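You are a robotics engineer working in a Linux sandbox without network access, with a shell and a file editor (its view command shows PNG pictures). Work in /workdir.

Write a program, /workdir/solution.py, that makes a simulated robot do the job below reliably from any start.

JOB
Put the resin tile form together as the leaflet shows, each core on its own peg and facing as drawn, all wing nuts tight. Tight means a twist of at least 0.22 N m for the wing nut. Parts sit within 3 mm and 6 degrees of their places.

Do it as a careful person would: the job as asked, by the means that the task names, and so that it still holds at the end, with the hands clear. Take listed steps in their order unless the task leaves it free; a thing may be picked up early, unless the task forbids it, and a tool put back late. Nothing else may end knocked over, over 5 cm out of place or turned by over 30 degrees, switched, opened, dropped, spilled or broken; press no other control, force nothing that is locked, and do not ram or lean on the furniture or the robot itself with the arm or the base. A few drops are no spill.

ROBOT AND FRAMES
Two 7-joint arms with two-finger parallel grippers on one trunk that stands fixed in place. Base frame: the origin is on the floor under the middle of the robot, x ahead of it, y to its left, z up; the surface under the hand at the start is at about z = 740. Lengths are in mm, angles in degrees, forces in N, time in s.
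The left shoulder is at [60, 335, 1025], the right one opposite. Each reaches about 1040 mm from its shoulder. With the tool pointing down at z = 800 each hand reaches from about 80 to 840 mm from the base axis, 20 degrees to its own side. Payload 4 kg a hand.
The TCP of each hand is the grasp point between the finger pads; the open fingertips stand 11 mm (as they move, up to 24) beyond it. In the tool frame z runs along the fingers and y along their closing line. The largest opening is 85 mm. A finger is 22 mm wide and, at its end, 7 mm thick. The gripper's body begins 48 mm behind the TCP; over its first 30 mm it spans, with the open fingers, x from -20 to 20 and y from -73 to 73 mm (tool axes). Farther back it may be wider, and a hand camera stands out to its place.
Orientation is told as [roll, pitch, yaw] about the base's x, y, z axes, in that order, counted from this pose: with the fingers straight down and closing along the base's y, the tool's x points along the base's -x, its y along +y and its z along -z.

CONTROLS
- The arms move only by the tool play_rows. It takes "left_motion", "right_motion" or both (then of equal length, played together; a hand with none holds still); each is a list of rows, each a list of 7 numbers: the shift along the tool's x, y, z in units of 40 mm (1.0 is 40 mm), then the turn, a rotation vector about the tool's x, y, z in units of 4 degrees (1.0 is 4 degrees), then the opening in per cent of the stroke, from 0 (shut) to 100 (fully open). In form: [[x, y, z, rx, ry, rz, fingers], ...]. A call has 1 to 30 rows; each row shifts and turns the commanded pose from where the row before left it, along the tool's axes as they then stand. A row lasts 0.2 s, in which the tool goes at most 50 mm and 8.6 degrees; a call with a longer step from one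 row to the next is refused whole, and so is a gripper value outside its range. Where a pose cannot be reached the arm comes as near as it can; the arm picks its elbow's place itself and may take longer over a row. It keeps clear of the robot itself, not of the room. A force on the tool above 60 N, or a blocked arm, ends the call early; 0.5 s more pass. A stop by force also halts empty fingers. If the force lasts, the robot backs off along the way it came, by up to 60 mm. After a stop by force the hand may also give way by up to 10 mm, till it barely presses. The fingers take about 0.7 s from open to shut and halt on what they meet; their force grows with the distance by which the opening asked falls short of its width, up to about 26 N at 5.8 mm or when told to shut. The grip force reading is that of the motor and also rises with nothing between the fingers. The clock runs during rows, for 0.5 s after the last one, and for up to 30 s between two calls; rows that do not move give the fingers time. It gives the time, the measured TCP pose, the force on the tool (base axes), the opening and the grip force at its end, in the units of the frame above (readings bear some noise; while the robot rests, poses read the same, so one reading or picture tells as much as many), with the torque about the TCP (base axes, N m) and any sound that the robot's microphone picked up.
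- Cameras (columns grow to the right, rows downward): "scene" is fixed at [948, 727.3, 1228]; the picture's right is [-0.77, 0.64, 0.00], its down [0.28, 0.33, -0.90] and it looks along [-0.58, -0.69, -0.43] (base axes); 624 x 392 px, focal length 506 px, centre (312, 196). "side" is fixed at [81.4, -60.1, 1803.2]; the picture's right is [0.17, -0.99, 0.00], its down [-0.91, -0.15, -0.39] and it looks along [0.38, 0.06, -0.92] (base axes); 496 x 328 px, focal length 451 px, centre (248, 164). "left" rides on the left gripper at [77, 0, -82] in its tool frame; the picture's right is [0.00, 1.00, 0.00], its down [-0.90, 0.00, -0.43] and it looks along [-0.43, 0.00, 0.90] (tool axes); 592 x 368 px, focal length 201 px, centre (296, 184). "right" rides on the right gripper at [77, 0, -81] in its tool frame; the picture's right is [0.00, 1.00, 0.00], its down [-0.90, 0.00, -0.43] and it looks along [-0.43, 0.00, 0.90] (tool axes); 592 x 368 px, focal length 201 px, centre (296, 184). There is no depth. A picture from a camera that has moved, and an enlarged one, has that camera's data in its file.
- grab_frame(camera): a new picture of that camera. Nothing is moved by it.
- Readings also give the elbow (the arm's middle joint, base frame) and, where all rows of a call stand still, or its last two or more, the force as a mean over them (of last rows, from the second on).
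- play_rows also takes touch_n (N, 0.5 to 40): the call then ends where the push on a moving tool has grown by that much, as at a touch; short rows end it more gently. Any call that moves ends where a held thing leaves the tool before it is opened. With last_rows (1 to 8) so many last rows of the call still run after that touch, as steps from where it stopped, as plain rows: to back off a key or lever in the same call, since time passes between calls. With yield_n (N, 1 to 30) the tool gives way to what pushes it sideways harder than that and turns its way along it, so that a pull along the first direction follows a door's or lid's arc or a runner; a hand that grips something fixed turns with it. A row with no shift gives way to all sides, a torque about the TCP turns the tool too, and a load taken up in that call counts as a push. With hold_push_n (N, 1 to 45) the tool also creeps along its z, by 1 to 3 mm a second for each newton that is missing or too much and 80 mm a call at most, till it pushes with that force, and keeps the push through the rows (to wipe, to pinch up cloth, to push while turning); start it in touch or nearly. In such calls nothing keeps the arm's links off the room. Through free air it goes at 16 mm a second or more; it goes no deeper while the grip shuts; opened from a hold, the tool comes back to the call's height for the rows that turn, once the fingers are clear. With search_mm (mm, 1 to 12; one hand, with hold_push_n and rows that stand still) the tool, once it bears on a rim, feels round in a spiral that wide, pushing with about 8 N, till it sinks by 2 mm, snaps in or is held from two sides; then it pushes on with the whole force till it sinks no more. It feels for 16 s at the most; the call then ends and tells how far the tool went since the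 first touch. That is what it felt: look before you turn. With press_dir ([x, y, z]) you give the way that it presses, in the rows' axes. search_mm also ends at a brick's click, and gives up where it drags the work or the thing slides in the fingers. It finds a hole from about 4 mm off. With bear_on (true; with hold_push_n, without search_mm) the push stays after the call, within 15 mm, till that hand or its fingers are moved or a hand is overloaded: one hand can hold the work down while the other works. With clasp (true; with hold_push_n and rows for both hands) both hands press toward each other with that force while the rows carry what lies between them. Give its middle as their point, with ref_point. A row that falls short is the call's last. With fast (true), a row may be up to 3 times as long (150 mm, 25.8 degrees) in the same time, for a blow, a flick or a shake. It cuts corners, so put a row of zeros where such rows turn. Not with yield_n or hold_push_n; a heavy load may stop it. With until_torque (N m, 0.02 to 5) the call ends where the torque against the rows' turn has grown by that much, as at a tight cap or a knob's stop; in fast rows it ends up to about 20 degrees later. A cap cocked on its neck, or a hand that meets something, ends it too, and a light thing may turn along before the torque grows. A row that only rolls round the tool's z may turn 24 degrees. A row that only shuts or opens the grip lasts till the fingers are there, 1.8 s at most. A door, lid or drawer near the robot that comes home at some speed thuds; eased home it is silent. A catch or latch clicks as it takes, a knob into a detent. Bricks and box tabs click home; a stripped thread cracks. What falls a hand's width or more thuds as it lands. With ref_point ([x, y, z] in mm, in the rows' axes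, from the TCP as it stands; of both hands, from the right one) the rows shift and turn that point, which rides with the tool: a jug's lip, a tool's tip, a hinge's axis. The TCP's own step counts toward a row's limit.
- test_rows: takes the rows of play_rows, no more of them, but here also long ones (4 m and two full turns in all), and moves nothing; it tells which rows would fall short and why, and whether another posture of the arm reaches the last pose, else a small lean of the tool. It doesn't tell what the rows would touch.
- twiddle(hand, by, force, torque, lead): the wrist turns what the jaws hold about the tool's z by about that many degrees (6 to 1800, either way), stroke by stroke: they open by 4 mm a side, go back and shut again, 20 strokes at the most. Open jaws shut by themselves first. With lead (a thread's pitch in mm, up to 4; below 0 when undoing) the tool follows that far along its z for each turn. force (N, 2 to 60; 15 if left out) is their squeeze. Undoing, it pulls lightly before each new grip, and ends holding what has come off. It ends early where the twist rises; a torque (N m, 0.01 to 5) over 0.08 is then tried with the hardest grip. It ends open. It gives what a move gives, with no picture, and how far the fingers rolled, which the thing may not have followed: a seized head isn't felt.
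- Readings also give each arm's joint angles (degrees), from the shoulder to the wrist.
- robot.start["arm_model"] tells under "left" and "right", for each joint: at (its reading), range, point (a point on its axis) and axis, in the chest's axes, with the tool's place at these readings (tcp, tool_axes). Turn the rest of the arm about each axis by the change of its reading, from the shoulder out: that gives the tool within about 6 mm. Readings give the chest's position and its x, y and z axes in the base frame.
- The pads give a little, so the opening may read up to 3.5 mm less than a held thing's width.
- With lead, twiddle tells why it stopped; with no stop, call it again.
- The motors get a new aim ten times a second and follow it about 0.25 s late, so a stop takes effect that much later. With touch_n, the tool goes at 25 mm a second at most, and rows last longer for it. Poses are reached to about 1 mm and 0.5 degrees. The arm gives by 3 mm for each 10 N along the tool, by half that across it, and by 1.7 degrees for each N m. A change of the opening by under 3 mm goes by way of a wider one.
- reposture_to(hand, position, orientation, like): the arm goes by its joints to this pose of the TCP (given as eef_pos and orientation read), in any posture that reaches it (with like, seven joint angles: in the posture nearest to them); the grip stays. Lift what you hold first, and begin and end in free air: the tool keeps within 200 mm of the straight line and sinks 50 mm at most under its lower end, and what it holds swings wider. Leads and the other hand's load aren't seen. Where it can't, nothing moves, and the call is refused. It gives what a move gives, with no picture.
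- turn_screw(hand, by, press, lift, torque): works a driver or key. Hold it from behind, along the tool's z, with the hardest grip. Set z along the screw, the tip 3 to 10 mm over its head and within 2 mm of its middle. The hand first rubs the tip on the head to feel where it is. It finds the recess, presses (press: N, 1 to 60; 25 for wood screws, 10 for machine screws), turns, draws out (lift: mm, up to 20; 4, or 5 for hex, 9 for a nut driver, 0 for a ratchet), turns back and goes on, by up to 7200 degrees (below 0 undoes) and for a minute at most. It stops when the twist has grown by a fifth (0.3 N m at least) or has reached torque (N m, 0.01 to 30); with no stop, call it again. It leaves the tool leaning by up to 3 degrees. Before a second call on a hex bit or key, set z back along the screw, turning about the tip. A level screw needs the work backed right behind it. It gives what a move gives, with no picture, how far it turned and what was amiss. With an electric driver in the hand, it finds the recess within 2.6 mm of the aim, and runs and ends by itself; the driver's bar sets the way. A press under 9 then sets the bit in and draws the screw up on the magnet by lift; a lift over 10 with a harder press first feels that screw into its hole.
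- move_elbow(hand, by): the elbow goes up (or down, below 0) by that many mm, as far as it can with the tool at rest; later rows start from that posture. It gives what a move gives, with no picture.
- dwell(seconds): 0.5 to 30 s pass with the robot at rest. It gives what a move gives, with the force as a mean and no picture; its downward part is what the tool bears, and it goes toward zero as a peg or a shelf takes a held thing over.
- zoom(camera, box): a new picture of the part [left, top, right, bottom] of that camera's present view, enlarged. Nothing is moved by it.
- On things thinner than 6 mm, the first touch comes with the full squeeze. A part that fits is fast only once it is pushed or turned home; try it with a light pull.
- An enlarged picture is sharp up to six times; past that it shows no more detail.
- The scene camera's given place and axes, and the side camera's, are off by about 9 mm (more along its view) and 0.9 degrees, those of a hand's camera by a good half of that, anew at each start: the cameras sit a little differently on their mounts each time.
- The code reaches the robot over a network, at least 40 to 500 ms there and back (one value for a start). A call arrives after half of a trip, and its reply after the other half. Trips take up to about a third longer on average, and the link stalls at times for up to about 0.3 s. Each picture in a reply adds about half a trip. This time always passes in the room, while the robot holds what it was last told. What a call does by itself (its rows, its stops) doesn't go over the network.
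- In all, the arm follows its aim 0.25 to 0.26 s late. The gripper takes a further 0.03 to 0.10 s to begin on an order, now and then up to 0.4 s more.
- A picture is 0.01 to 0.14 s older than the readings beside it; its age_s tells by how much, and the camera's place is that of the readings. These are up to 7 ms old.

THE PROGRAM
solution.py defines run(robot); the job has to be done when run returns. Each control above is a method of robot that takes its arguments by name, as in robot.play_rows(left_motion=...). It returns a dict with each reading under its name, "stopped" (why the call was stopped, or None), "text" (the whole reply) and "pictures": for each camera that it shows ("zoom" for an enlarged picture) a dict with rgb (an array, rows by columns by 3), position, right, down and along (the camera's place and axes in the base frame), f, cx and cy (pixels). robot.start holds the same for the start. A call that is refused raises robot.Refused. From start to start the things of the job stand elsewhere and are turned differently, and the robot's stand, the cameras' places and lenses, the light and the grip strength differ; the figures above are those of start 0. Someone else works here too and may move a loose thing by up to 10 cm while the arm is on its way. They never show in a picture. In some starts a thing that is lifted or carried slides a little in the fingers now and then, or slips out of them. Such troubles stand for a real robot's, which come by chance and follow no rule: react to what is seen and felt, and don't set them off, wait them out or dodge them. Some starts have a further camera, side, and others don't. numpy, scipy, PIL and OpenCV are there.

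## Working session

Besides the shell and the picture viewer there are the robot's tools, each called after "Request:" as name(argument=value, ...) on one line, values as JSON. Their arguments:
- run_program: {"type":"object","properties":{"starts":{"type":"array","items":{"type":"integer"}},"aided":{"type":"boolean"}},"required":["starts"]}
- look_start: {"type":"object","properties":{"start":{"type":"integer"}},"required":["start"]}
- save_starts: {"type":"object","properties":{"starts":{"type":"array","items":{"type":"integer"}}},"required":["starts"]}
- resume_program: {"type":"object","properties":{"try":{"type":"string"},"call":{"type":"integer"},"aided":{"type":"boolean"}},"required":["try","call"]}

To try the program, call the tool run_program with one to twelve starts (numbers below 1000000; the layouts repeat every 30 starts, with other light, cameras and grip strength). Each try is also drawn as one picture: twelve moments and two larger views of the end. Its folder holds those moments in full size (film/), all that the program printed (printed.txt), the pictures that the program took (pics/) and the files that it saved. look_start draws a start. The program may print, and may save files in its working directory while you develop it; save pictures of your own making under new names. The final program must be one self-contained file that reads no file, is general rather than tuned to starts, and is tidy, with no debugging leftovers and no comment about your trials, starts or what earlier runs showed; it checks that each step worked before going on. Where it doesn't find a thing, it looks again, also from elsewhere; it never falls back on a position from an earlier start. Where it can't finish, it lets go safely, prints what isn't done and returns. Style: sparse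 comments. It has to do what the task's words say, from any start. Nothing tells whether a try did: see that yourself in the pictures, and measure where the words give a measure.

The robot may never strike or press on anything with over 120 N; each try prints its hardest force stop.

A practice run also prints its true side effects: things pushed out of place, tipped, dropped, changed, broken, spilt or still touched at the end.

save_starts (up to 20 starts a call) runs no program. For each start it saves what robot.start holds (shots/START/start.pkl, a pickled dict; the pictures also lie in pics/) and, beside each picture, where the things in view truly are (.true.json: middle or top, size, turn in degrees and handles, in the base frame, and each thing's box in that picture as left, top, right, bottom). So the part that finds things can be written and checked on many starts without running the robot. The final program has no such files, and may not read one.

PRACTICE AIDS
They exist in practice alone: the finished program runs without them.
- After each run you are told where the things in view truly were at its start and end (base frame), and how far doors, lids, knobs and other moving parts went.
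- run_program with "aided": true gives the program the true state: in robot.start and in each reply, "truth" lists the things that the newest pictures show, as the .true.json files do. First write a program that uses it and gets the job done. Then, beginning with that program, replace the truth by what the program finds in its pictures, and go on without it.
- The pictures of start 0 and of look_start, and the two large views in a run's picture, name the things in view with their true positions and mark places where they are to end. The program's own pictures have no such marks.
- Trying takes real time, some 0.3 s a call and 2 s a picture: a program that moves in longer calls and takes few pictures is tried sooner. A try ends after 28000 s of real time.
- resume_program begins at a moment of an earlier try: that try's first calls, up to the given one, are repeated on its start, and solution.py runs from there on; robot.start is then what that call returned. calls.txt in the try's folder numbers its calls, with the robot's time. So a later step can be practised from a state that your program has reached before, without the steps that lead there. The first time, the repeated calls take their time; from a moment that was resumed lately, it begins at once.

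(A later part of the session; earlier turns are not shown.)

```bash
cd /workdir; cat src/a_head.py src/b_shapes.py src/c_arm.py
```

```text
"""Assembles the resin tile form: liner, walls, dividers, cores, clamp bars, wing nuts.

Poses are 4x4 matrices, lengths mm, angles degrees. The form's frame lies in the middle of the
base plate's top, x towards its back, y along its length.
"""
import collections
import functools
import itertools

import cv2
import numpy as np
from scipy import ndimage
from scipy.optimize import least_squares
from scipy.spatial import ConvexHull
from scipy.spatial.transform import Rotation

X, Y, Z = np.eye(3)
ORIGIN = np.zeros(3)
DOWN = np.diag([-1.0, 1.0, -1.0])
inverse = np.linalg.inv


class Trouble(Exception):
    """A step did not work out; it may be tried again."""


# ---------------------------------------------------------------- geometry

def unit(v):
    v = np.asarray(v, float)
    return v / np.maximum(np.linalg.norm(v, axis=-1, keepdims=True), 1e-9)


def turn(vector):
    vector = np.array(vector, float)
    return Rotation.from_rotvec(vector.reshape(-1, 3), degrees=True).as_matrix().reshape(*vector.shape, 3)


def turn_vector(R):
    return Rotation.from_matrix(R).as_rotvec(degrees=True)


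def pose(p=(0, 0, 0), R=np.eye(3)):
    T = np.zeros((*np.broadcast_shapes(np.shape(p)[:-1], np.shape(R)[:-2]), 4, 4))
    T[..., :3, :3], T[..., :3, 3], T[..., 3, 3] = R, p, 1
    return T


def apply(T, points):
    return np.asarray(points, float) @ T[:3, :3].T + T[:3, 3]


def shifted(T, by):
    return pose(T[..., :3, 3] + by, T[..., :3, :3])


def angle(a, b):
    return np.degrees(np.arccos(np.clip((unit(a) * unit(b)).sum(-1), -1, 1)))


def apart(A, B):
    """The distance and the angle between poses."""
    cosine = ((A[..., :3, :3] * B[..., :3, :3]).sum((-1, -2)) - 1) / 2
    return np.linalg.norm(A[..., :3, 3] - B[..., :3, 3], axis=-1), np.degrees(np.arccos(np.clip(cosine, -1, 1)))


def wrap(degrees):
    return (degrees + 180) % 360 - 180


def heading(degrees):
    return np.array([np.cos(np.radians(degrees)), np.sin(np.radians(degrees)), 0.0])


def swing(a, b):
    """The rotation vector of the shortest turn from direction a to b."""
    return unit(np.cross(a, b)) * angle(a, b)[..., None]


def lean_and_yaw(R):
    lean = swing(-Z, R[:, 2])
    level = turn(-lean) @ R @ DOWN
    return lean, np.degrees(np.arctan2(level[1, 0], level[0, 0]))


def tool_turn(lean, yaw):
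    return turn(lean) @ turn(np.multiply.outer(yaw, Z)) @ DOWN


def box_corners(low, high):
    return np.array(list(itertools.product(*zip(low, high))), float)


# ---------------------------------------------------------------- shapes

def circle(radius, x=0.0, y=0.0, sides=24):
    return np.array([radius * heading(a)[:2] + [x, y] for a in np.arange(sides) * 360 / sides])


def rectangle(length, width, x=0.0, y=0.0):
    return np.array([[1, 1], [-1, 1], [-1, -1], [1, -1]]) * [length / 2, width / 2] + [x, y]


def lifted(outline, z):
    return np.column_stack([outline, np.full(len(outline), float(z))])


def spins(axis, count):
    return [turn(axis * 360 * k / count) for k in range(count)]


class Prism:
    """An outline, anticlockwise, drawn out along z, with holes or prints on its ends and a bevelled top."""

    def __init__(self, outline, low, high, top_marks=(), bottom_marks=(), bevel=0.0, worth=(0.5, 1, 1), frame=np.eye(4)):
        self.top, self.bottom, self.marks = lifted(outline, high), lifted(outline, low), (top_marks, bottom_marks)
        self.bevel, self.worth, self.frame = bevel, np.array(worth), frame
        local = np.vstack([self.top, self.bottom])
        self.corners = apply(frame, local)
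        self.planes = np.unique(ConvexHull(self.corners).equations.round(6), axis=0)
        self.box = frame @ pose((local.min(0) + local.max(0)) / 2)
        self.half = np.ptp(local, axis=0) / 2

    def depth(self, points):
        """How far the points lie outside its hull; below zero inside."""
        return (points @ self.planes[:, :3].T + self.planes[:, 3]).max(-1)

    def edges(self):
        """Two ends, two face normals, and what the edge counts with both faces, the first or the second in sight."""
        def rim(loop, first, second, worth):
            return zip(loop, np.roll(loop, -1, 0), *np.broadcast_arrays(first, second, worth, loop)[:3])

        def outward(loop):
            return unit(np.cross(np.roll(loop, -1, 0) - loop, Z))

        sides, shoulder = outward(self.top), self.top - self.bevel * Z
        before, sharp, smooth = np.roll(sides, 1, 0), self.worth, self.worth * [0, 1, 1]
        yield from rim(self.bottom, -Z, sides, sharp)
        if self.bevel:
            inset = self.bevel * (sides + before) / (1 + (sides * before).sum(1, keepdims=True))
            yield from rim(self.top - inset, Z, unit(sides + Z), sharp)
            yield from rim(shoulder, unit(sides + Z), sides, smooth)
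        else:
            yield from rim(self.top, Z, sides, sharp)
        for marks, end, cap in zip(self.marks, (self.top, self.bottom), (Z, -Z)):
            for mark in marks:
                loop = lifted(mark, end[0, 2])
                yield from rim(loop, cap, -outward(loop), (2, 2, 0))
        for a, b, first, second in zip(self.bottom, shoulder, before, sides):
            bulging = sharp if angle(first, second) > 35 and not self.bevel else smooth
            yield a, b, first, second, bulging if np.cross(first, second)[2] > 0 else (0.3, 0, 0)


Pinch = collections.namedtuple('Pinch', 'axis width middle half offsets penalty', defaults=((0,), 0))


class Shape:
    """prisms give the edges, solids the convex pieces, rests the ways it can lie (the right one first).

    A pinch is a pair of faces to hold it by; topples is the lean from which it still falls into a rest.
    keys counts the turns that look alike although the hidden square socket differs.
    """

    def __init__(self, name, prisms, solids=None, colour=None, symmetries=(np.eye(3),), rests=(np.eye(3),),
                 pinches=(), topples=0, keys=1):
        self.name, self.prisms, self.solids, self.colour = name, prisms, solids or prisms, colour
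        self.symmetries, self.rests = np.array(symmetries), np.array(rests)
        self.pinches, self.topples, self.keys = pinches, topples, keys
        corners = np.vstack([solid.corners for solid in self.solids])
        self.corners = corners[ConvexHull(corners).vertices]
        self.radius, self.bounds = np.linalg.norm(corners, axis=1).max(), np.array([corners.min(0), corners.max(0)])
        self.spacing = 1.2 + self.radius / 30
        body = self.solids[0].corners
        self.inside = 0.6 * body[::1 + len(body) // 17] + 0.4 * body.mean(0)

    def edges(self):
        """Samples of the edges: point, direction, two face normals, worth."""
        samples = []
        for prism in self.prisms:
            R = prism.frame[:3, :3]
            for a, b, first, second, worth in prism.edges():
                length = np.linalg.norm(b - a)
                count = int(length / self.spacing) + 1
                samples += [(apply(prism.frame, a + (b - a) * (k + 0.5) / count), R @ unit(b - a), R @ first,
                             R @ second, np.multiply(worth, length / count)) for k in range(count)]
        edges = np.array(samples)
        for solid in self.solids if len(self.prisms) > 1 else ():
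            edges = edges[solid.depth(edges[:, 0]) > -0.5]
        return edges

    def sketch(self):
        """Fewer samples that stand for all of them."""
        count = int(np.clip(2 * self.radius, 100, 200))
        worth = self.edges[:, 4].sum(1) * np.sqrt(1.001 - (self.edges[:, 2] * self.edges[:, 3]).sum(1))
        chosen = np.searchsorted(np.cumsum(worth), (np.arange(count) + 0.5) * worth.sum() / count)
        sketch = self.edges[chosen]
        sketch[:, 4] *= worth.sum() / count / worth[chosen, None]
        return sketch


class Thing:
    def __init__(self, shape, T, score=0.0, evidence=0.0):
        self.shape, self.T, self.score, self.evidence = shape, T, score, evidence
        self.views, self.tried, self.moves, self.misses, self.handled = [], set(), 0, 0, False

    def adopt(self, found):
        """Takes over a measured pose, keeping track of which of its like sides is which."""
        twins = found.T @ pose(R=self.shape.symmetries)
        self.T, self.score = twins[apart(twins, self.T)[1].argmin()], found.score

    def offset(self, T):
        """How far it is from this pose, in distance and angle, like sides taken as the same."""
        distances, angles = apart(T @ pose(R=self.shape.symmetries), self.T)
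        return distances[0], 0.0 if self.shape is ROUND and angles.min() < 9 else angles.min()

    @property
    def toppled(self):
        return angle(self.shape.symmetries[:, 2], self.T[2, :3]).min() > 50

    @property
    def centre(self):
        return self.T[:3, 3]

    @property
    def corners(self):
        return apply(self.T, self.shape.corners)


def block(x, y, z):
    return Prism(rectangle(x[1] - x[0], y[1] - y[0], np.mean(x), np.mean(y)), *z)


FLIPS = [np.eye(3), turn(180 * X), turn(180 * Y), turn(180 * Z)]
PEGS = (75, 25, -25, -75)
GROOVES = (100, 50, 0, -50, -100)
STUDS = [(x, y) for y in (117, -117) for x in (36, -36)]
TABLE, MAT, TABLE_FRONT = -30, -15, -218
STUD_TOP, NUT_SEAT, THREAD = 57, 53, 1.0

stripes = [rectangle(8.4, 70.4, -52, y) for y in (75.1, -75.1)]
PLATE = Shape('base plate',
              [Prism(rectangle(119.4, 279.4), MAT, 0, stripes, worth=(0, 0.15, 0.15))]
              + [Prism(rectangle(7.8, 7.8, 0, y), 0, 18, bevel=1.15, worth=(3, 1, 1)) for y in PEGS]
              + [Prism(circle(2.8, x, y, 16), 0, STUD_TOP, bevel=0.7, worth=(4, 1, 1)) for x, y in STUDS],
              colour='grey')

BOARD = Shape('board', [block((-180, 140), (-420, 420), (TABLE, MAT)), block((33, 117), (-387, -191), (MAT, -7)),
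                        block((-126, 86), (288, 342), (MAT, -8))]
              + [block(x, (-105, 105), (MAT, -7)) for x in ((-71.5, -61.5), (61.5, 71.5))]
              + [block((-45, 45), y, (MAT, -7)) for y in ((-151.5, -141.5), (141.5, 151.5))])

TABLETOP = Shape('table', [block((-900, 900), (-1500, 1500), (TABLE - 200, TABLE))])

PLAN, PLAN_SCALE = np.array([133.8, -104.7, 0]), 0.434
prints = [rectangle(121, 51.8, *PLAN[:2])] + [rectangle(*size, 0, -11.7) for size in ((401, 88), (134, 263), (401, 263))]
LEAFLET = Shape('leaflet', [Prism(rectangle(420, 301.5), -4, 0, prints, worth=(1, 1, 0))], rests=[turn(60 * X)])

liner_holes = [rectangle(9.7, 9.7, x) for x in PEGS]
LINER = Shape('liner', [Prism(rectangle(212, 54), -3.7, 3.7, liner_holes, liner_holes)], colour='pink',
              symmetries=FLIPS, pinches=[Pinch(Y, 54, ORIGIN, (20, 0, 4), (0, 40))], topples=30)

wall_holes = [circle(3.6, x) for x in (117, -117)]
wall_outline = [(-129.9, 8), (-129.9, -8), (129.9, -8), (129.9, 8)] + [
    (x + dx, y) for x in GROOVES for dx, y in ((3.7, 8), (3.7, 3), (-3.7, 3), (-3.7, 8))]
WALL = Shape('wall', [Prism(wall_outline, -16.6, 16.6, wall_holes, wall_holes)], colour='grey',
             symmetries=spins(Y, 2), rests=[np.eye(3), turn(90 * X), turn(-90 * X)], topples=12,
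             pinches=[Pinch(Y, 16, ORIGIN, (20, 0, 17), (0, 25, -25, 50, -50, 75, -75)),
                      Pinch(Z, 34, ORIGIN, (20, 8, 0), (0, 40, -40, 80, -80))])

DIVIDER = Shape('divider', [Prism(rectangle(63.8, 5.9), -12.8, 12.8)], colour='grey', symmetries=FLIPS,
                rests=[np.eye(3), turn(90 * X)], topples=0,
                pinches=[Pinch(Y, 6, ORIGIN, (16, 0, 13), (0, 16)), Pinch(X, 64, ORIGIN, (0, 3, 13)),
                         Pinch(Z, 26, ORIGIN, (12, 3, 0), (0, 20))])

bar_holes = [circle(4.05, x) for x in (36, -36)]
bar_outline = [3 * heading(90 * k + a)[:2] + c for k, c in enumerate(rectangle(93.6, 15.6)) for a in (0, 30, 60, 90)]
BAR = Shape('clamp bar', [Prism(bar_outline, -4.85, 4.85, bar_holes, bar_holes)], symmetries=FLIPS,
            rests=[np.eye(3), turn(90 * X)], topples=50,
            pinches=[Pinch(Y, 22, ORIGIN, (13, 0, 5), (0, 18, -18, 35, -35)),
                     Pinch(Z, 10, ORIGIN, (13, 11, 0), (0, 35, -35))])

wing = [(5.8, 0.6), (6.9, -5.7), (15.1, -2), (16.6, 3.1), (16.8, 6.6), (15.6, 8.5), (12.1, 8.9), (8.6, 7.9)]
NUT = Shape('wing nut',
            [Prism(circle(7.5), -9, -1, [], [circle(3.3)]),
             Prism(circle(5.5, sides=12), -2, 0, [circle(3.3)], worth=(0, 0.3, 0.3))]
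            + [Prism(wing, -1.65, 1.65, frame=pose(R=R @ turn(90 * X))) for R in spins(Z, 2)],
            symmetries=spins(Z, 2), rests=[np.eye(3), turn(121 * X)], topples=36,
            pinches=[Pinch(Y, 15, -5 * Z, (0, 0, 4)), Pinch(X, 33.6, 5 * Z, (0, 1.5, 2.5))])


def core(colour, outline, sides, lies, pinches, solids=None):
    prisms = [Prism(outline, -19.8, 19.8, bottom_marks=[rectangle(9.2, 9.2)])]
    rests = [np.eye(3)] + [turn(90 * Y) @ turn(Z * a) for a in lies] + [turn(180 * X)]
    pinches = pinches + [Pinch(Z, 40, ORIGIN, (7, 7, 0))]
    return Shape(f'{colour} core', prisms, solids, colour, spins(Z, sides), rests, pinches, 8, sides // np.gcd(sides, 4))


triangle = [R[:2, :2] @ (14.65, y) for R in spins(Z, 3) for y in (-1.75, 1.75)]
cross = [R[:2, :2] @ p for R in spins(Z, 4) for p in ((13.8, -6.8), (13.8, 6.8), (6.8, 6.8))]
TRIANGLE = core('red', triangle, 3, [60, 180, 300],
                [Pinch(X, 23.5, 2.9 * X, (0, 1.7, 20)), Pinch(Y, 27.1, -5.8 * X, (0, 0, 20), penalty=2)])
ROUND = core('green', circle(13), 24, [0, 30, 60], [Pinch(Y, 26, ORIGIN, (0, 0, 20))])
DIAMOND = core('yellow', circle(15.4, sides=4), 4, [45], [Pinch(heading(45), 22, ORIGIN, (8, 8, 20))],
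               [Prism(rectangle(21.8, 21.8), -19.8, 19.8, frame=pose(R=turn(45 * Z)))])
CROSS = core('blue', cross, 4, [0, 45],
             [Pinch(Y, 27.6, ORIGIN, (6.8, 0, 20)), Pinch(heading(45), 29.1, ORIGIN, (0, 0, 20), penalty=1)],
             [Prism(rectangle(*size), -19.8, 19.8) for size in ((27.6, 13.6), (13.6, 27.6))])
CORES = [TRIANGLE, ROUND, DIAMOND, CROSS]


def fingertip(width):
    """How far the fingertips stand beyond the TCP at this opening."""
    return np.sqrt(57.15 ** 2 - (width / 2 - 5.2) ** 2) - 32.7


def gripper_boxes(width, gap=0.0):
    """Low and high corners in the tool frame, the four of the fingers first; gap opens each finger further."""
    tip, inner, outer = fingertip(width), width / 2, width / 2 + gap
    finger = np.array([[(-11, inner, tip - 38), (11, outer + 7.5, tip)],
                       [(-7.5, inner, tip - 46), (7.5, outer + 14.3, tip - 6.5)]])
    links = max(outer + 34, 68)
    return np.vstack([finger, np.sort(finger * [1, -1, 1], axis=1),
                      [[(-21, -links, -98), (21, links, fingertip(2 * outer) - 42)],
                       [(-56, -20, -123), (0, 20, -81)], [(60, -28, -120), (101, 28, -78)],
                       [(-42, -46, -168), (81, 46, -100)], [(-49, -49, -360), (49, 49, -160)]]])


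@functools.lru_cache
def fingers(width):
    return Shape('fingers', [block(*box.T) for box in gripper_boxes(width)[:4]])

# ---------------------------------------------------------------- arms

def camera_pose(picture):
    u, _, v = np.linalg.svd(np.array([picture['right'], picture['down'], picture['along']]).T)
    return pose(picture['position'], u @ v)


class Arm:
    def __init__(self, robot, name):
        self.robot, self.name, self.reading = robot, name, robot.start
        self.side = 1 if name == 'left' else -1
        self.aim, self.opening = self.tool, 85.0
        self.held = self.grasp = self.span = None
        model = robot.start['arm_model'][name]
        joints = np.array(model['point']) + robot.start['chest position']
        self.chain = np.array(model['at']), joints, unit(model['axis']), self.tool
        self.ranges = np.transpose(model['range'])
        self.shoulder = joints[1]
        self.upper = np.linalg.norm(joints[3] - joints[1])
        self.fore = np.linalg.norm(joints[5] - joints[3])
        self.hand = np.linalg.norm(np.array(model['tcp']) - model['point'][5])
        self.lens = robot.start['pictures'][name]
        self.mount = inverse(self.tool) @ camera_pose(self.lens)
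        self.mount_error = np.eye(4)
        self.limit = 560
        self.home = pose([380, self.side * 480, 1030], tool_turn(ORIGIN, self.side * 90))

    def read(self, key):
        return np.array(self.reading[f'{self.name}_{key}'], float)

    @property
    def tool(self):
        R = Rotation.from_euler('xyz', self.read('orientation'), degrees=True).as_matrix()
        return pose(self.read('eef_pos'), R @ DOWN)

    @property
    def width(self):
        return float(self.read('grip_width'))

    @property
    def twist(self):
        return self.side * self.read('joint angles')[6]

    @property
    def torque(self):
        return self.read('wrist_torque')[2]

    def links(self, angles):
        """The tool's pose and the joints' places and axes at these joint angles."""
        rest, places, axes, tool = self.chain
        T, lines = np.eye(4), []
        for place, axis, R in zip(places, axes, turn(axes * (angles - rest)[:, None])):
            lines.append((apply(T, place), T[:3, :3] @ axis))
            T = T @ pose(place - R @ place, R)
        return T @ tool, *np.transpose(lines, (1, 0, 2))

    def swivel(self, angles):
        """How far the elbow is swung from its highest place."""
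        _, shoulder, _, elbow, _, wrist, _ = self.links(angles)[1]
        return angle(np.cross(wrist - shoulder, elbow - shoulder), np.cross(wrist - shoulder, Z))

    def forecast(self, poses):
        """The joint angles at each of these poses; the robot moves its joints as little as it can."""
        angles = self.read('joint angles')
        for goal in poses:
            for _ in range(2):
                tool, places, axes = self.links(angles)
                jacobian = np.vstack([np.cross(axes, tool[:3, 3] - places).T / 1000, axes.T])
                miss = np.append(np.degrees(goal[:3, 3] - tool[:3, 3]) / 1000, turn_vector(goal[:3, :3] @ tool[:3, :3].T))
                free = np.ones(7)
                for _ in range(2):
                    J = jacobian * free
                    wanted = angles + J.T @ np.linalg.solve(J @ J.T + 1e-4 * np.eye(6), miss)
                    free = wanted == np.clip(wanted, *self.ranges)
                angles = np.clip(wanted, *self.ranges)
            yield angles

    def at_ease(self, poses, strict):
        """The first of the poses, as long as the elbow stays in the work space.

        If strict, it must also stay up, and the wrist must not flip over.
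        """
        farthest = max(self.limit + 50, self.side * self.read('elbow')[1] + 15)
        widest = max(50, self.swivel(self.read('joint angles')) + 5) if strict else np.inf
        for count, angles in enumerate(self.forecast(poses)):
            if self.side * self.links(angles)[1][3, 1] > farthest or self.swivel(angles) > widest:
                return poses[:count]
            if strict and (angles[5] < 6 or abs(angles[4]) > 130):
                return poses[:0]
        return poses

    def raise_elbow(self, tolerated):
        if self.swivel(self.read('joint angles')) > tolerated:
            before = self.swivel(self.read('joint angles')), self.tool  #dbg
            self.reading = self.robot.move_elbow(hand=self.name, by=350)
            log('raised elbow', self.name, before[0], self.swivel(self.read('joint angles')), apart(before[1], self.tool), apart(self.aim, self.tool), self.reading['stopped'], self.reading['text'][:100], v=2)  #dbg
            self.follow(self.reading['stopped'])

    def posture(self, tools):
        """Wrist place, spare reach, wrist bend, twist and droop at tool poses, with the elbow up and out."""
        x, y, z, p = np.moveaxis(tools[..., :3, :], -1, 0)
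        wrist = p - self.hand * z
        length, e = np.linalg.norm(wrist - self.shoulder, axis=-1), unit(wrist - self.shoulder)
        spare = np.minimum(self.upper + self.fore - length, length - 270)
        d = np.minimum(length, self.upper + self.fore - 0.1)[..., None]
        along = (self.upper ** 2 - self.fore ** 2 + d ** 2) / (2 * d)
        up = unit(Z - e * e[..., 2:])
        up = unit(up - 0.47 * self.side * np.cross(e, up))
        forearm = e * (d - along) - up * np.sqrt(np.maximum(self.upper ** 2 - along ** 2, 0))
        twist = np.degrees(np.arctan2(-(forearm * y).sum(-1), (forearm * x).sum(-1)))
        return wrist, spare, angle(forearm, z), twist, 90 - angle(np.cross(forearm, np.cross(e, up)), -z)

    def strain(self, tools):
        """A cost for nearness to the arm's limits; infinite out of reach."""
        wrist, spare, bend, twist, droop = self.posture(tools)
        reached = ((spare > 5) & (bend > 22) & (bend < 113) & (np.abs(twist) < 160) & (droop > -5)
                   & ((wrist[..., 0] > 240) | (wrist[..., 2] > 1010)) & (self.side * wrist[..., 1] > -240)
                   & (self.side * wrist[..., 1] < self.limit) & (self.side * tools[..., 1, 3] < self.limit))
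        excesses = 30 - spare, np.abs(twist) - 135, 40 - bend, bend - 103, 15 - droop
        return np.where(reached, sum(np.maximum(excess, 0) / 15 for excess in excesses), np.inf)

    def reach(self, tools):
        """The strain of getting to tool poses from above."""
        return np.maximum(self.strain(tools), self.strain(shifted(tools, 110 * Z)))

    def route(self, goals, step, spin):
        """Poses from the present aim through the goals, turning the way that keeps the wrist in its range."""
        poses, twist = [self.aim], self.twist
        for goal in goals:
            (lean0, yaw0), (lean1, yaw1) = lean_and_yaw(poses[-1][:3, :3]), lean_and_yaw(goal[:3, :3])
            yaw = wrap(yaw1 - yaw0)
            if apart(poses[-1], goal)[1] > 10:
                wanted = twist - self.posture(goal)[3]
                yaw = wanted + wrap(yaw - wanted)
            twist -= yaw
            start, shift = poses[-1][:3, 3], goal[:3, 3] - poses[-1][:3, 3]
            count = int(max(np.linalg.norm(shift) / step, (abs(yaw) + np.linalg.norm(lean1 - lean0)) / spin)) + 1
            poses += [pose(start + s * shift, tool_turn(lean0 + s * (lean1 - lean0), yaw0 + s * yaw))
                      for s in np.arange(1, count + 1) / count]
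        return np.array(poses)

    def row(self, shift=ORIGIN, spin=ORIGIN):
        return [float(v) for v in (*shift / 40, *spin / 4, min(self.opening / 0.85, 100))]

    def rows(self, poses):
        return [self.row(T[:3, 3], turn_vector(T[:3, :3])) for T in inverse(poses[:-1]) @ poses[1:]]

    def play(self, rows, **options):
        """Returns whether a touch, a twist or a search cut the rows short; any other stop is trouble."""
        for first in range(0, len(rows), 30):
            batch = rows[first:first + 30]
            self.reading = self.robot.play_rows(**{f'{self.name}_motion': batch}, **options)
            for row in np.array(batch):
                self.aim = self.aim @ pose(40 * row[:3], turn(4 * row[3:6]))
            stopped = self.reading['stopped']
            self.follow(stopped or 'hold_push_n' in options)
            if stopped and ('left the tool' in stopped or not {'touch_n', 'until_torque', 'hold_push_n'} & set(options)):
                raise Trouble(stopped)
            if stopped:
                return True
        return False

    def follow(self, cut_short):
        """Keeps the aim in step with the robot's own, which is not told."""
        distance, turned = apart(self.aim, self.tool)
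        if (distance > 7 or turned > 1.2) and not cut_short: log('resync', self.name, P(inverse(self.aim) @ self.tool), v=2)  #dbg
        if turned > 1.2 or 'now the measured one' in self.reading['text']:
            self.aim = self.tool
        elif distance > 7 or cut_short:
            self.aim = pose(self.tool[:3, 3], self.aim[:3, :3])

    def can_follow(self, poses):
        rows = self.rows(poses[np.unique(np.linspace(0, len(poses) - 1, 25).round().astype(int))])
        try:
            text = self.robot.test_rows(**{f'{self.name}_motion': rows})['text']
            self.last = text  #dbg
            if 'every row is in reach' not in text: log('unreachable', P(poses[-1]), np.round(self.posture(poses[-1])[1:]), text[-230:], v=2)  #dbg
            return 'every row is in reach' in text
        except self.robot.Refused:
            return False

    def go(self, *goals, step=30, spin=8, **options):
        return self.play(self.rows(self.route(goals, step, spin)) + [self.row()], **options)

    def take_bearings(self):
        log('bearings', P(inverse(self.aim) @ self.tool), v=2)  #dbg
        self.aim = self.tool

    def feel(self, goal, way, far, near, force):
        """Passes through the poses that lie these distances from the goal; returns whether it touched anything.

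        It takes its bearings between the far and the near ones, as a slow move ends truer than a fast one.
        """
        def through(distances):
            return self.play(self.rows(np.array([self.aim, *shifted(goal, np.outer(distances, way))])), touch_n=force)
        if through(far):
            return True
        self.take_bearings()
        return through(near)

    def withdraw(self, distance):
        self.go(self.aim @ pose(-distance * Z), step=12)

    def lift(self, height):
        """Raises what is held; returns whether it came freely."""
        return not self.go(shifted(self.aim, height * Z), step=5, touch_n=12)

    def feel_for_hole(self):
        self.play([self.row()] * 3, hold_push_n=8, search_mm=3, press_dir=[float(v) for v in -self.tool[2, :3]])

    def spin(self, point, by, step, **options):
        """Turns about the upright line through a point."""
        turns = pose(R=turn(np.outer(np.linspace(0, by, int(abs(by) / step) + 2), Z)))
        return self.play(self.rows(pose(point) @ turns @ pose(-point) @ self.aim), **options)

    def screw(self, by, step, **options):
        """Turns clockwise about the tool's axis and follows a thread down."""
        count = int(by / step) + 1
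        return self.play([self.row(by / count / 360 * THREAD * Z, by / count * Z)] * count, **options)

    def grip(self, opening):
        self.opening = opening
        self.play([self.row()])

    @property
    def load(self):
        """The pose of the held thing."""
        return self.tool @ inverse(self.grasp)

    @property
    def boxes(self):
        return gripper_boxes(max(self.opening, self.width), 1)

    def lowest(self, tools):
        """The height of the lowest point of the gripper and of what it holds."""
        points = [box_corners(*box) for box in self.boxes]
        points += [apply(inverse(self.grasp), self.held.shape.corners)] if self.held else []
        return (tools[..., 2, :3] @ np.vstack(points).T).min(-1) + tools[..., 2, 3]

    def pixels(self, tools, points):
        to_camera = inverse(tools @ self.mount @ self.mount_error)[..., None, :3, :]
        q = (to_camera[..., :3] @ points[..., None])[..., 0] + to_camera[..., 3]
        return q[..., :2] / np.maximum(q[..., 2:], 1) * self.lens['f'] + [self.lens['cx'], self.lens['cy']]

    def framing(self, tools, points):
        """A cost for how small the points show; infinite if they are cut off or lie behind the fingers."""
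        size = np.array(self.lens['rgb'].shape[1::-1])
        finger_row = self.pixels(np.eye(4), np.array([[11.0, 0, 13]]))[0, 1]
        uv = self.pixels(tools, points)
        free = ((uv > 0) & (uv < [size[0], min(finger_row, size[1])])).all((-1, -2))
        span = np.ptp(uv, axis=-2) / size
        return np.where(free, np.log(span.max(-1) / span.min(-1)), np.inf)

    def picture(self, points):
        """An enlarged picture that takes in the points."""
        size = np.array(self.lens['rgb'].shape[1::-1])
        uv = np.clip(self.pixels(self.tool, points), 0, size)
        half = size / 2 * np.clip((np.ptp(uv, axis=0) / size).max(), 1 / 6, 1)
        middle = np.clip((uv.min(0) + uv.max(0)) / 2, half, size - half)
        box = [float(v) for v in (*(middle - half), *(middle + half))]
        return View(self.robot.zoom(camera=self.name, box=box)['pictures']['zoom'], self)

    def pictures(self, shape, T, margin):
        """Pictures of a shape at about this pose, of a long one in two halves."""
        low, high = shape.bounds + [[-margin], [margin]]
        halves = [(low, high)] if shape.radius < 100 else [(low, high * [0.1, 1, 1]), (low * [0.1, 1, 1], high)]
        return [self.picture(apply(T, box_corners(*half))) for half in halves]
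```

```bash
cd /workdir; cat src/d_vision.py
```

```text
# ---------------------------------------------------------------- seeing

BINS = 12
COLOURS = {'red': (3, 14, 0.3, 1), 'green': (120, 22, 0.33, 1), 'yellow': (48, 15, 0.4, 1),
           'blue': (217, 25, 0.25, 1), 'pink': (335, 35, 0.03, 0.6), 'grey': (0, 180, 0, 0.27)}
LOOSE = np.diag([0.05, 0.05, 0.05, 0.005, 0.005, 0.005])
LEVEL = np.diag([0.05, 0.05, 20, 200, 200, 0.005])
FLAT = np.diag([0.05, 0.05, 1e5, 1e6, 1e6, 0.005])
random = np.random.default_rng(0)


class View:
    def __init__(self, picture, arm):
        self.rgb, self.f, self.arm = picture['rgb'], float(picture['f']), arm
        self.middle = np.array([picture['cx'], picture['cy']]) - 0.5
        self.size = np.array(self.rgb.shape[1::-1])
        self.tool = camera_pose(picture) @ inverse(arm.mount)
        self.fingers = Thing(fingers(round(arm.width)), self.tool)
        self.known = np.zeros(len(self.edges[0]), np.float32)

    @property
    def camera(self):
        return self.tool @ self.arm.mount @ self.arm.mount_error

    def project(self, points):
        q = apply(inverse(self.camera), points)
        return q[..., :2] / np.maximum(q[..., 2:], 1) * self.f + self.middle

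    def rays(self, uv):
        uv = (np.asarray(uv, float) - self.middle) / self.f
        return np.concatenate([uv, np.ones_like(uv[..., :1])], -1) @ self.camera[:3, :3].T

    def on_level(self, uv, z):
        rays, eye = self.rays(uv), self.camera[:3, 3]
        return eye + rays * ((z - eye[2]) / np.minimum(rays[..., 2], -1e-3))[..., None]

    def shows(self, uv):
        u, v = uv[..., 0], uv[..., 1]
        return (u > 1) & (v > 1) & (u < self.size[0] - 2) & (v < self.size[1] - 2)

    def covers(self, poses, edges):
        """Which of the poses may bring some of the edges into the picture."""
        q = apply(inverse(self.camera), poses[:, :3, 3])
        margin = self.f * np.linalg.norm(edges[:, 0], axis=1).max() / np.maximum(q[:, 2:], 1)
        return np.flatnonzero((np.abs(self.project(poses[:, :3, 3]) - self.size / 2) < self.size / 2 + margin).all(1))

    def pixel(self, uv):
        return tuple(np.clip(uv[..., k] + 0.5, 0, int(self.size[k]) - 1).astype(int) for k in (1, 0))

    def edges(self):
        """Edge points: places, directions, strengths, and for each pixel and direction the nearest one."""
        lab = cv2.cvtColor(self.rgb.astype(np.float32) / 255, cv2.COLOR_RGB2Lab)
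        lab = cv2.GaussianBlur(lab, (0, 0), 0.9 + self.f / 2500)
        gx, gy = (cv2.Scharr(lab, cv2.CV_32F, *order) / 32 for order in ((1, 0), (0, 1)))
        xx, yy, xy = ((a * b).sum(2) for a, b in ((gx, gx), (gy, gy), (gx, gy)))
        slope = np.sqrt((xx + yy + np.hypot(xx - yy, 2 * xy)) / 2)
        across = np.arctan2(2 * xy, xx - yy) / 2
        floor = max(2.5 * np.median(slope), 0.7)
        v, u = np.nonzero(slope > floor)
        normal = np.array([np.sin(across[v, u]), np.cos(across[v, u])])
        here = slope[v, u]
        back, on, *aside = (ndimage.map_coordinates(slope, [v, u] + k * normal, order=1, mode='nearest')
                            for k in (-1, 1, -4, 4, -6, 6))
        crest = (here > back) & (here >= on) & (np.minimum(*aside[:2]) < 0.6 * here) & (np.max(aside, 0) < 4 * here)
        offset = (back - on) / np.minimum(back + on - 2 * here, -1e-6) / 2
        places = ([v, u] + offset * normal)[::-1].T[crest]
        v, u = v[crest], u[crest]
        directions = across[v, u] + np.pi / 2
        nearest = np.zeros((BINS, *slope.shape), np.uint16)
        for k in range(BINS):
            chosen = np.flatnonzero(np.abs(np.cos(directions - k * np.pi / BINS)) > np.cos(1.1 * np.pi / BINS))
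            if len(chosen):
                blank = np.ones(slope.shape, np.uint8)
                blank[v[chosen], u[chosen]] = 0
                labels = cv2.distanceTransformWithLabels(blank, cv2.DIST_L2, 5, labelType=cv2.DIST_LABEL_PIXEL)[1]
                nearest[k] = 1 + chosen[labels - 1]
        strengths = np.minimum(here[crest] / (3 * floor), 1)
        return (np.vstack([[-1e4, -1e4], places]).astype(np.float32), np.append(0, directions),
                np.append(0, strengths).astype(np.float32), nearest)

    def hsv(self):
        return cv2.cvtColor(cv2.GaussianBlur(self.rgb.astype(np.float32) / 255, (0, 0), 1), cv2.COLOR_RGB2HSV)

    def coloured(self, colour, uv):
        hue, saturation, value = np.moveaxis(self.hsv[self.pixel(uv)], -1, 0)
        middle, spread, least, most = COLOURS[colour]
        return (np.abs(wrap(hue - middle)) <= spread) & (saturation >= least) & (saturation <= most)

    def discount(self, things):
        """Marks the edge points that known things account for."""
        masks = np.zeros((BINS, *self.rgb.shape[:2]), np.uint8)
        for thing in (self.fingers, *things):
            shape = thing.shape
            if thing is self.fingers or shape is LEAFLET:
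                for solid, mask in itertools.product(shape.solids, masks):
                    cv2.fillConvexPoly(mask, cv2.convexHull(self.project(apply(thing.T, solid.corners)).astype(np.int32)), 1)
            elif len(self.covers(thing.T[None], shape.edges)):
                match = self.match(shape.edges, thing.T[None])
                point, tangent = shape.edges[match.weight[0] > 0, :2].transpose(1, 0, 2)
                ends = self.project(apply(thing.T, point[:, None] + tangent[:, None] * [[-0.5], [0.5]] * shape.spacing))
                bins = np.arctan2(*(ends[:, 1] - ends[:, 0]).T[::-1]) * BINS / np.pi
                width = 2 + int(2.5 * self.f / max(np.median(match.place[2]), 100))
                for k, mask in enumerate(masks):
                    cv2.polylines(mask, ends[np.abs((bins - k + BINS / 2) % BINS - BINS / 2) < 1.2].astype(np.int32), False, 1, width)
        places, directions = self.edges[:2]
        self.known = masks[(np.rint(directions * BINS / np.pi).astype(int) % BINS, *self.pixel(places))].astype(np.float32)

    def match(self, edges, poses):
        """For each pose and edge sample: place and image normal (camera axes), miss, weight, strength."""
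        local = inverse(self.camera) @ poses
        R, p = local[:, :3, :3].astype(np.float32), local[:, :3, 3:].astype(np.float32)
        point, tangent, first, second, worth = edges.astype(np.float32).transpose(1, 2, 0)
        q, t = (R @ point + p).transpose(1, 0, 2), (R @ tangent).transpose(1, 0, 2)
        eye = -(p.transpose(0, 2, 1) @ R)[:, 0]
        a, b = (eye @ n > (n * point).sum(0) for n in (first, second))
        depth = np.maximum(q[2], 1)
        x, y = q[0] / depth, q[1] / depth
        dx, dy = t[0] - x * t[2], t[1] - y * t[2]
        length = np.hypot(dx, dy) + 1e-6
        uv = np.stack([x, y], -1) * self.f + self.middle.astype(np.float32)
        weight = np.where(a, np.where(b, worth[0], worth[1]), b * worth[2]) * length
        places, _, strengths, nearest = self.edges
        k = nearest[(np.rint(np.arctan2(dy, dx) * BINS / np.pi).astype(int) % BINS, *self.pixel(uv))]
        gap = places[k] - uv
        nx, ny = -dy / length, dx / length
        across = gap[..., 0] * nx + gap[..., 1] * ny
        miss = np.hypot(across, np.maximum(np.abs(gap[..., 0] * ny - gap[..., 1] * nx) - 1, 0))
        scale = depth / self.f
        return Match(q, np.stack([nx, ny, -nx * x - ny * y]), across * scale, miss * scale, scale,
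                     weight * self.shows(uv), weight, strengths[k], self.known[k])


class Match(collections.namedtuple('Match', 'place normal across miss scale weight whole strength known')):
    def credit(self, slack):
        return self.strength * np.exp(-0.5 * self.miss ** 2 / (float(slack) ** 2 + (0.7 * self.scale) ** 2))

    def equations(self, slack, camera, pivots):
        """Least-squares terms for a shift and a turn about the pivots, in base axes."""
        normal = np.moveaxis(self.normal, 0, -1) @ camera[:3, :3].T
        lever = apply(camera, np.moveaxis(self.place, 0, -1)) - pivots[:, None]
        rows = np.concatenate([normal, np.radians(np.cross(lever, normal))], -1)
        weighted = (rows * (self.weight * self.credit(slack) * (1 - 0.75 * self.known))[..., None]).transpose(0, 2, 1)
        return weighted @ rows, (weighted @ self.across[..., None])[..., 0]


def hidden(points, eye, things):
    covered = np.zeros(len(points), bool)
    for thing in things:
        local = inverse(thing.T)
        start, end = apply(local, points), apply(local, eye)
        for solid in thing.shape.solids:
            depth = start @ solid.planes[:, :3].T + solid.planes[:, 3] + 0.4
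            rate = (end - start) @ solid.planes[:, :3].T + 1e-9
            enter = np.where(rate < 0, -depth / rate, 0).max(1, initial=0)
            covered |= enter < np.where(rate > 0, -depth / rate, 1).min(1, initial=1)
    return covered


def moved(poses, steps):
    result = poses.copy()
    result[:, :3, :3] = turn(steps[:, 3:]) @ poses[:, :3, :3]
    result[:, :3, 3] += steps[:, :3]
    return result


def align(poses, sights, slacks, stiffness):
    """Pulls poses onto the edges in the views. sights pairs each view with the model edges to use."""
    total = np.zeros((len(poses), 6))
    for slack in slacks:
        A, b = np.tile(stiffness, (len(poses), 1, 1)), -total @ stiffness
        for view, edges in sights:
            k = view.covers(poses, edges)
            terms = view.match(edges, poses[k]).equations(slack, view.camera, poses[k, :3, 3])
            A[k] += terms[0]
            b[k] += terms[1]
        step = np.linalg.solve(A, b[..., None])[..., 0]
        poses, total = moved(poses, step), total + step
    return poses


def rate(shape, poses, sights, slack):
    """For each pose: the share of its edges and colour that the views bear out, and the sum of the evidence.

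    Edges that known things account for tell nothing, and lengthwise edges alone are not enough.
    """
    (found, expected, whole), (tinted, seen) = np.zeros((3, len(poses), 2)), np.zeros((2, len(poses)))
    inside = (poses[:, :3, :3] @ shape.inside.T + poses[:, :3, 3:]).transpose(0, 2, 1)
    for view, edges in sights:
        k = view.covers(poses, edges)
        if not len(k):
            continue
        match, groups = view.match(edges, poses[k]), (np.abs(edges[:, 1, :1]) < [2, 0.95]).astype(np.float32)
        credit = match.weight * match.credit(slack)
        found[k] += credit * (1 - match.known) @ groups
        expected[k] += (match.weight - credit * match.known) @ groups
        whole[k] = np.maximum(whole[k], match.whole @ groups)
        if shape.colour:
            uv = view.project(inside[k])
            tinted[k] += (view.coloured(shape.colour, uv) & view.shows(uv)).sum(1)
            seen[k] += view.shows(uv).sum(1)
    expected = np.maximum(expected, 0.6 * whole + 0.1)
    score = (found / expected + [0, 0.15]).min(1)
    score *= np.minimum(0.3 + tinted / np.maximum(seen, 1), 1) if shape.colour else 1
    return score, (score - 0.3) * expected[:, 0]


def in_sight(shape, T, views, others=()):
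    points, sights = apply(T, shape.edges[:, 0]), []
    for view in views:
        framed = np.flatnonzero(view.shows(view.project(points)))
        if len(framed):
            edges = shape.edges.copy()
            blockers = [Thing(shape, T), view.fingers, *others]
            edges[framed[hidden(points[framed], view.camera[:3, 3], blockers)], 4] = 0
            sights.append((view, edges))
    return sights


def fit(shape, T, views, others=(), slacks=(2, 1), stiffness=LOOSE):
    """Refines a pose that is roughly right."""
    for stage in (np.repeat(slacks, 3), (0.6, 0.5, 0.4, 0.3, 0.3, 0.3)):
        sights = in_sight(shape, T, views, others)
        if not sights:
            return Thing(shape, T)
        T = align(T[None], sights, stage, stiffness)[0]
    score, evidence = rate(shape, T[None], sights, 0.5)
    return Thing(shape, T, score[0], evidence[0])


def guesses(shape, view, allowed, count, floors):
    """Poses that lay a random edge of the shape onto a random edge point of the view."""
    places, directions, strengths, _ = view.edges
    along = np.column_stack([np.cos(directions), np.sin(directions)])
    spots = view.on_level(places, np.mean(floors))
    chance = strengths * (1 - 0.95 * view.known) * allowed(spots, shape.radius + 10).astype(float)
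    if not chance.any():
        return []
    if shape.colour:
        aside = 3 * along[:, ::-1] * [1, -1]
        chance *= 0.05 + (view.coloured(shape.colour, places + aside) | view.coloured(shape.colour, places - aside))
    k = random.choice(len(places), count, p=chance / chance.sum())
    R = np.array(shape.rests)[random.integers(len(shape.rests), size=count)]
    tilt = random.normal(size=(count, 3)) * [1, min(1, 15 / shape.radius), 0]
    R = turn(tilt * random.choice([0, 0, 15, 40], (count, 1))) @ R
    sample = shape.sketch[random.integers(len(shape.sketch), size=(count, 4))]
    ahead = np.abs(np.einsum('hj,hkj->hk', R[:, 2], sample[:, :, 1])) - 0.3 * np.einsum('hj,hkj->hk', R[:, 2], sample[:, :, 2])
    point, tangent = np.einsum('hij,hkj->khi', R, sample[np.arange(count), ahead.argmin(1), :2])
    height = random.choice(floors, count) - (R[:, 2] @ shape.corners.T).min(1) + point[:, 2]
    spot = view.on_level(places[k], height)
    way = view.on_level(places[k] + along[k], height) - spot
    yaw = np.degrees(np.arctan2(way[:, 1], way[:, 0]) - np.arctan2(tangent[:, 1], tangent[:, 0]))
    spin = turn(np.outer(yaw + random.choice([0, 180], count), Z))
    poses = np.tile(np.eye(4), (count, 1, 1))
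    poses[:, :3, :3], poses[:, :3, 3] = spin @ R, spot - np.einsum('hij,hj->hi', spin, point)
    return poses[allowed(poses[:, :3, 3])]


def distinct(shape, poses, scores, count, spacing):
    """The best poses that differ from each other."""
    marks = np.vstack([0.6 * np.diag(shape.bounds[1]), np.ones(3)])
    twins = pose(R=shape.symmetries) @ marks
    corners, scores, chosen = poses @ marks, scores.copy(), []
    while len(chosen) < count and scores.max() > 0:
        chosen.append(scores.argmax())
        near = np.flatnonzero(np.linalg.norm(poses[:, :3, 3] - poses[chosen[-1], :3, 3], axis=1) < spacing)
        gaps = np.linalg.norm(corners[near, None] - poses[chosen[-1]] @ twins, axis=2).max(2).min(1)
        scores[near[gaps < spacing]] = 0
    return poses[chosen]


def likeliest(shape, poses, sights, slack, count):
    scores = [rate(shape, poses[first:first + 400], sights, slack)[0] for first in range(0, len(poses), 400)]
    return poses[np.argsort(-np.concatenate(scores))[:count]]


def supported(shape, poses, others):
    """Whether both halves of the shape lie on something."""
    if not others:
        return np.ones(len(poses), bool)
    (low, high), obstacles = shape.bounds, Obstacles.of(others)
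    halves = np.array([[(low, high * [0, 1, 1])], [(low * [0, 1, 1], high)]])
    return np.maximum(*(obstacles.clearance(poses, half, 9) for half in halves)) < 7


def search(shape, views, allowed, floors, others=(), count=6, effort=1.0, spacing=3):
    """Likely poses of a shape, the best first. allowed tells which centres may be."""
    sights, seeds, found = [(view, shape.sketch) for view in views], [], []
    coarse = 1.5 + shape.radius / 50
    for view in views:
        view.discount(others)
    for sight in sights:
        poses = guesses(shape, sight[0], allowed, int(8000 * effort), floors)
        if len(poses):
            poses = likeliest(shape, poses, [(sight[0], shape.sketch[::4])], coarse, len(poses) // 8 + 100)
            poses = likeliest(shape, poses, [sight], coarse, 200)
            seeds.append(distinct(shape, poses, rate(shape, poses, sights, coarse)[0], 20 + 40 // len(views), 3))
    if seeds:
        poses = align(np.concatenate(seeds), sights, coarse * np.array([2, 2, 1.5, 1]), 4 * LOOSE)
        scores = rate(shape, poses, sights, coarse / 2)[0] * supported(shape, poses, others)
        poses = align(poses[np.argsort(-scores)[:150]], sights, coarse * np.array([1, 0.7, 0.5, 0.4]), 4 * LOOSE)
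        scores = rate(shape, poses, sights, 0.8)[0] * allowed(poses[:, :3, 3]) * supported(shape, poses, others)
        found = [fit(shape, T, views, others, (1,)) for T in distinct(shape, poses, scores, count, spacing)]
    return sorted(found, key=lambda thing: -thing.evidence)


def calibrate(sightings, arms):
    """Finds the plate's pose and how the cameras sit on the hands from several views of the plate."""
    local, weights = [], []
    for view, T in sightings:
        match = view.match(in_sight(PLATE, T, [view])[0][1], T[None])
        weights.append(np.linalg.cholesky(match.equations(0.5, view.camera, T[None, :3, 3])[0][0] + LOOSE).T)
        local.append(inverse(view.camera) @ T)
    first = sightings[0][1]
    start = np.append(first[:3, 3], np.degrees(np.arctan2(first[1, 0], first[0, 0])))

    def misfit(values):
        plate, errors = pose(values[:3], turn(values[3] * Z)), values[4:].reshape(-1, 6)
        for arm, error in zip(arms, errors):
            arm.mount_error = pose(error[:3], turn(error[3:]))
        terms = [(errors / [6, 6, 6, 0.6, 0.6, 0.6]).ravel()]
        for (view, _), seen, weight in zip(sightings, local, weights):
            T = view.camera @ seen
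            terms.append(weight @ np.append(T[:3, 3] - plate[:3, 3], turn_vector(T[:3, :3] @ plate[:3, :3].T)))
        return np.concatenate(terms)

    values = least_squares(misfit, np.append(start, np.zeros(6 * len(arms))), loss='soft_l1', f_scale=3).x
    misfit(values)
    return pose(values[:3], turn(values[3] * Z))


def fit_leaflet(view, plate):
    """The leaflet leans on its stand somewhere behind the plate and faces it."""
    grid = np.array(list(itertools.product(range(200, 400, 8), range(-160, 161, 8), range(-120, -59, 3))))
    poses = plate @ pose(grid * [1, 1, 0] + 105 * Z, turn(grid[:, 2:] * Z) @ LEAFLET.rests[0])
    sights = [(view, LEAFLET.sketch)]
    poses = align(likeliest(LEAFLET, poses, sights, 3, 200), sights, (3, 2.5, 2, 2, 1.5, 1, 1, 1), LEVEL)
    return fit(LEAFLET, poses[rate(LEAFLET, poses, sights, 0.8)[1].argmax()], [view], (), (1,), LEVEL)


def read_plan(view, leaflet):
    """Where the leaflet's plan puts each core and how it is turned, in the form's frame."""
    cell = np.array(list(itertools.product(np.arange(-19, 19.1, 0.5), np.arange(-19, 19.1, 0.5), [0])))
    radius, goals = np.linalg.norm(cell, axis=1), {}
    lab = cv2.cvtColor(view.rgb.astype(np.float32) / 255, cv2.COLOR_RGB2Lab)
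    for peg in PEGS:
        uv = view.project(apply(leaflet, PLAN + PLAN_SCALE * (cell + peg * Y) @ turn(90 * Z).T))
        colours = lab[view.pixel(uv)]
        inner, outer = (np.linalg.norm(colours - np.median(colours[ring], 0), axis=1) for ring in (radius < 5, radius > 18))
        drawn = (inner < outer) & (radius < 18)
        core = max(CORES, key=lambda core: view.coloured(core.colour, uv[radius < 5]).sum())
        if not view.shows(uv).all() or not 0.15 < drawn.mean() < 0.6:
            continue

        def likeness(yaw):
            points = (cell - cell[drawn].mean(0)) @ turn(yaw * Z)
            return (drawn == np.any([solid.depth(points) < 0 for solid in core.solids], 0)).mean()
        yaw = max(range(0, 360, 90 if core.keys > 1 else 45), key=likeness)
        log(core.name, yaw, np.array([likeness(a) for a in range(0, 360, 90 if core.keys > 1 else 45)][:4]), v=2)  #dbg
        if likeness(yaw) > 0.9:
            goals[core] = pose([0, peg, 28], turn(yaw * Z))
    return goals
```

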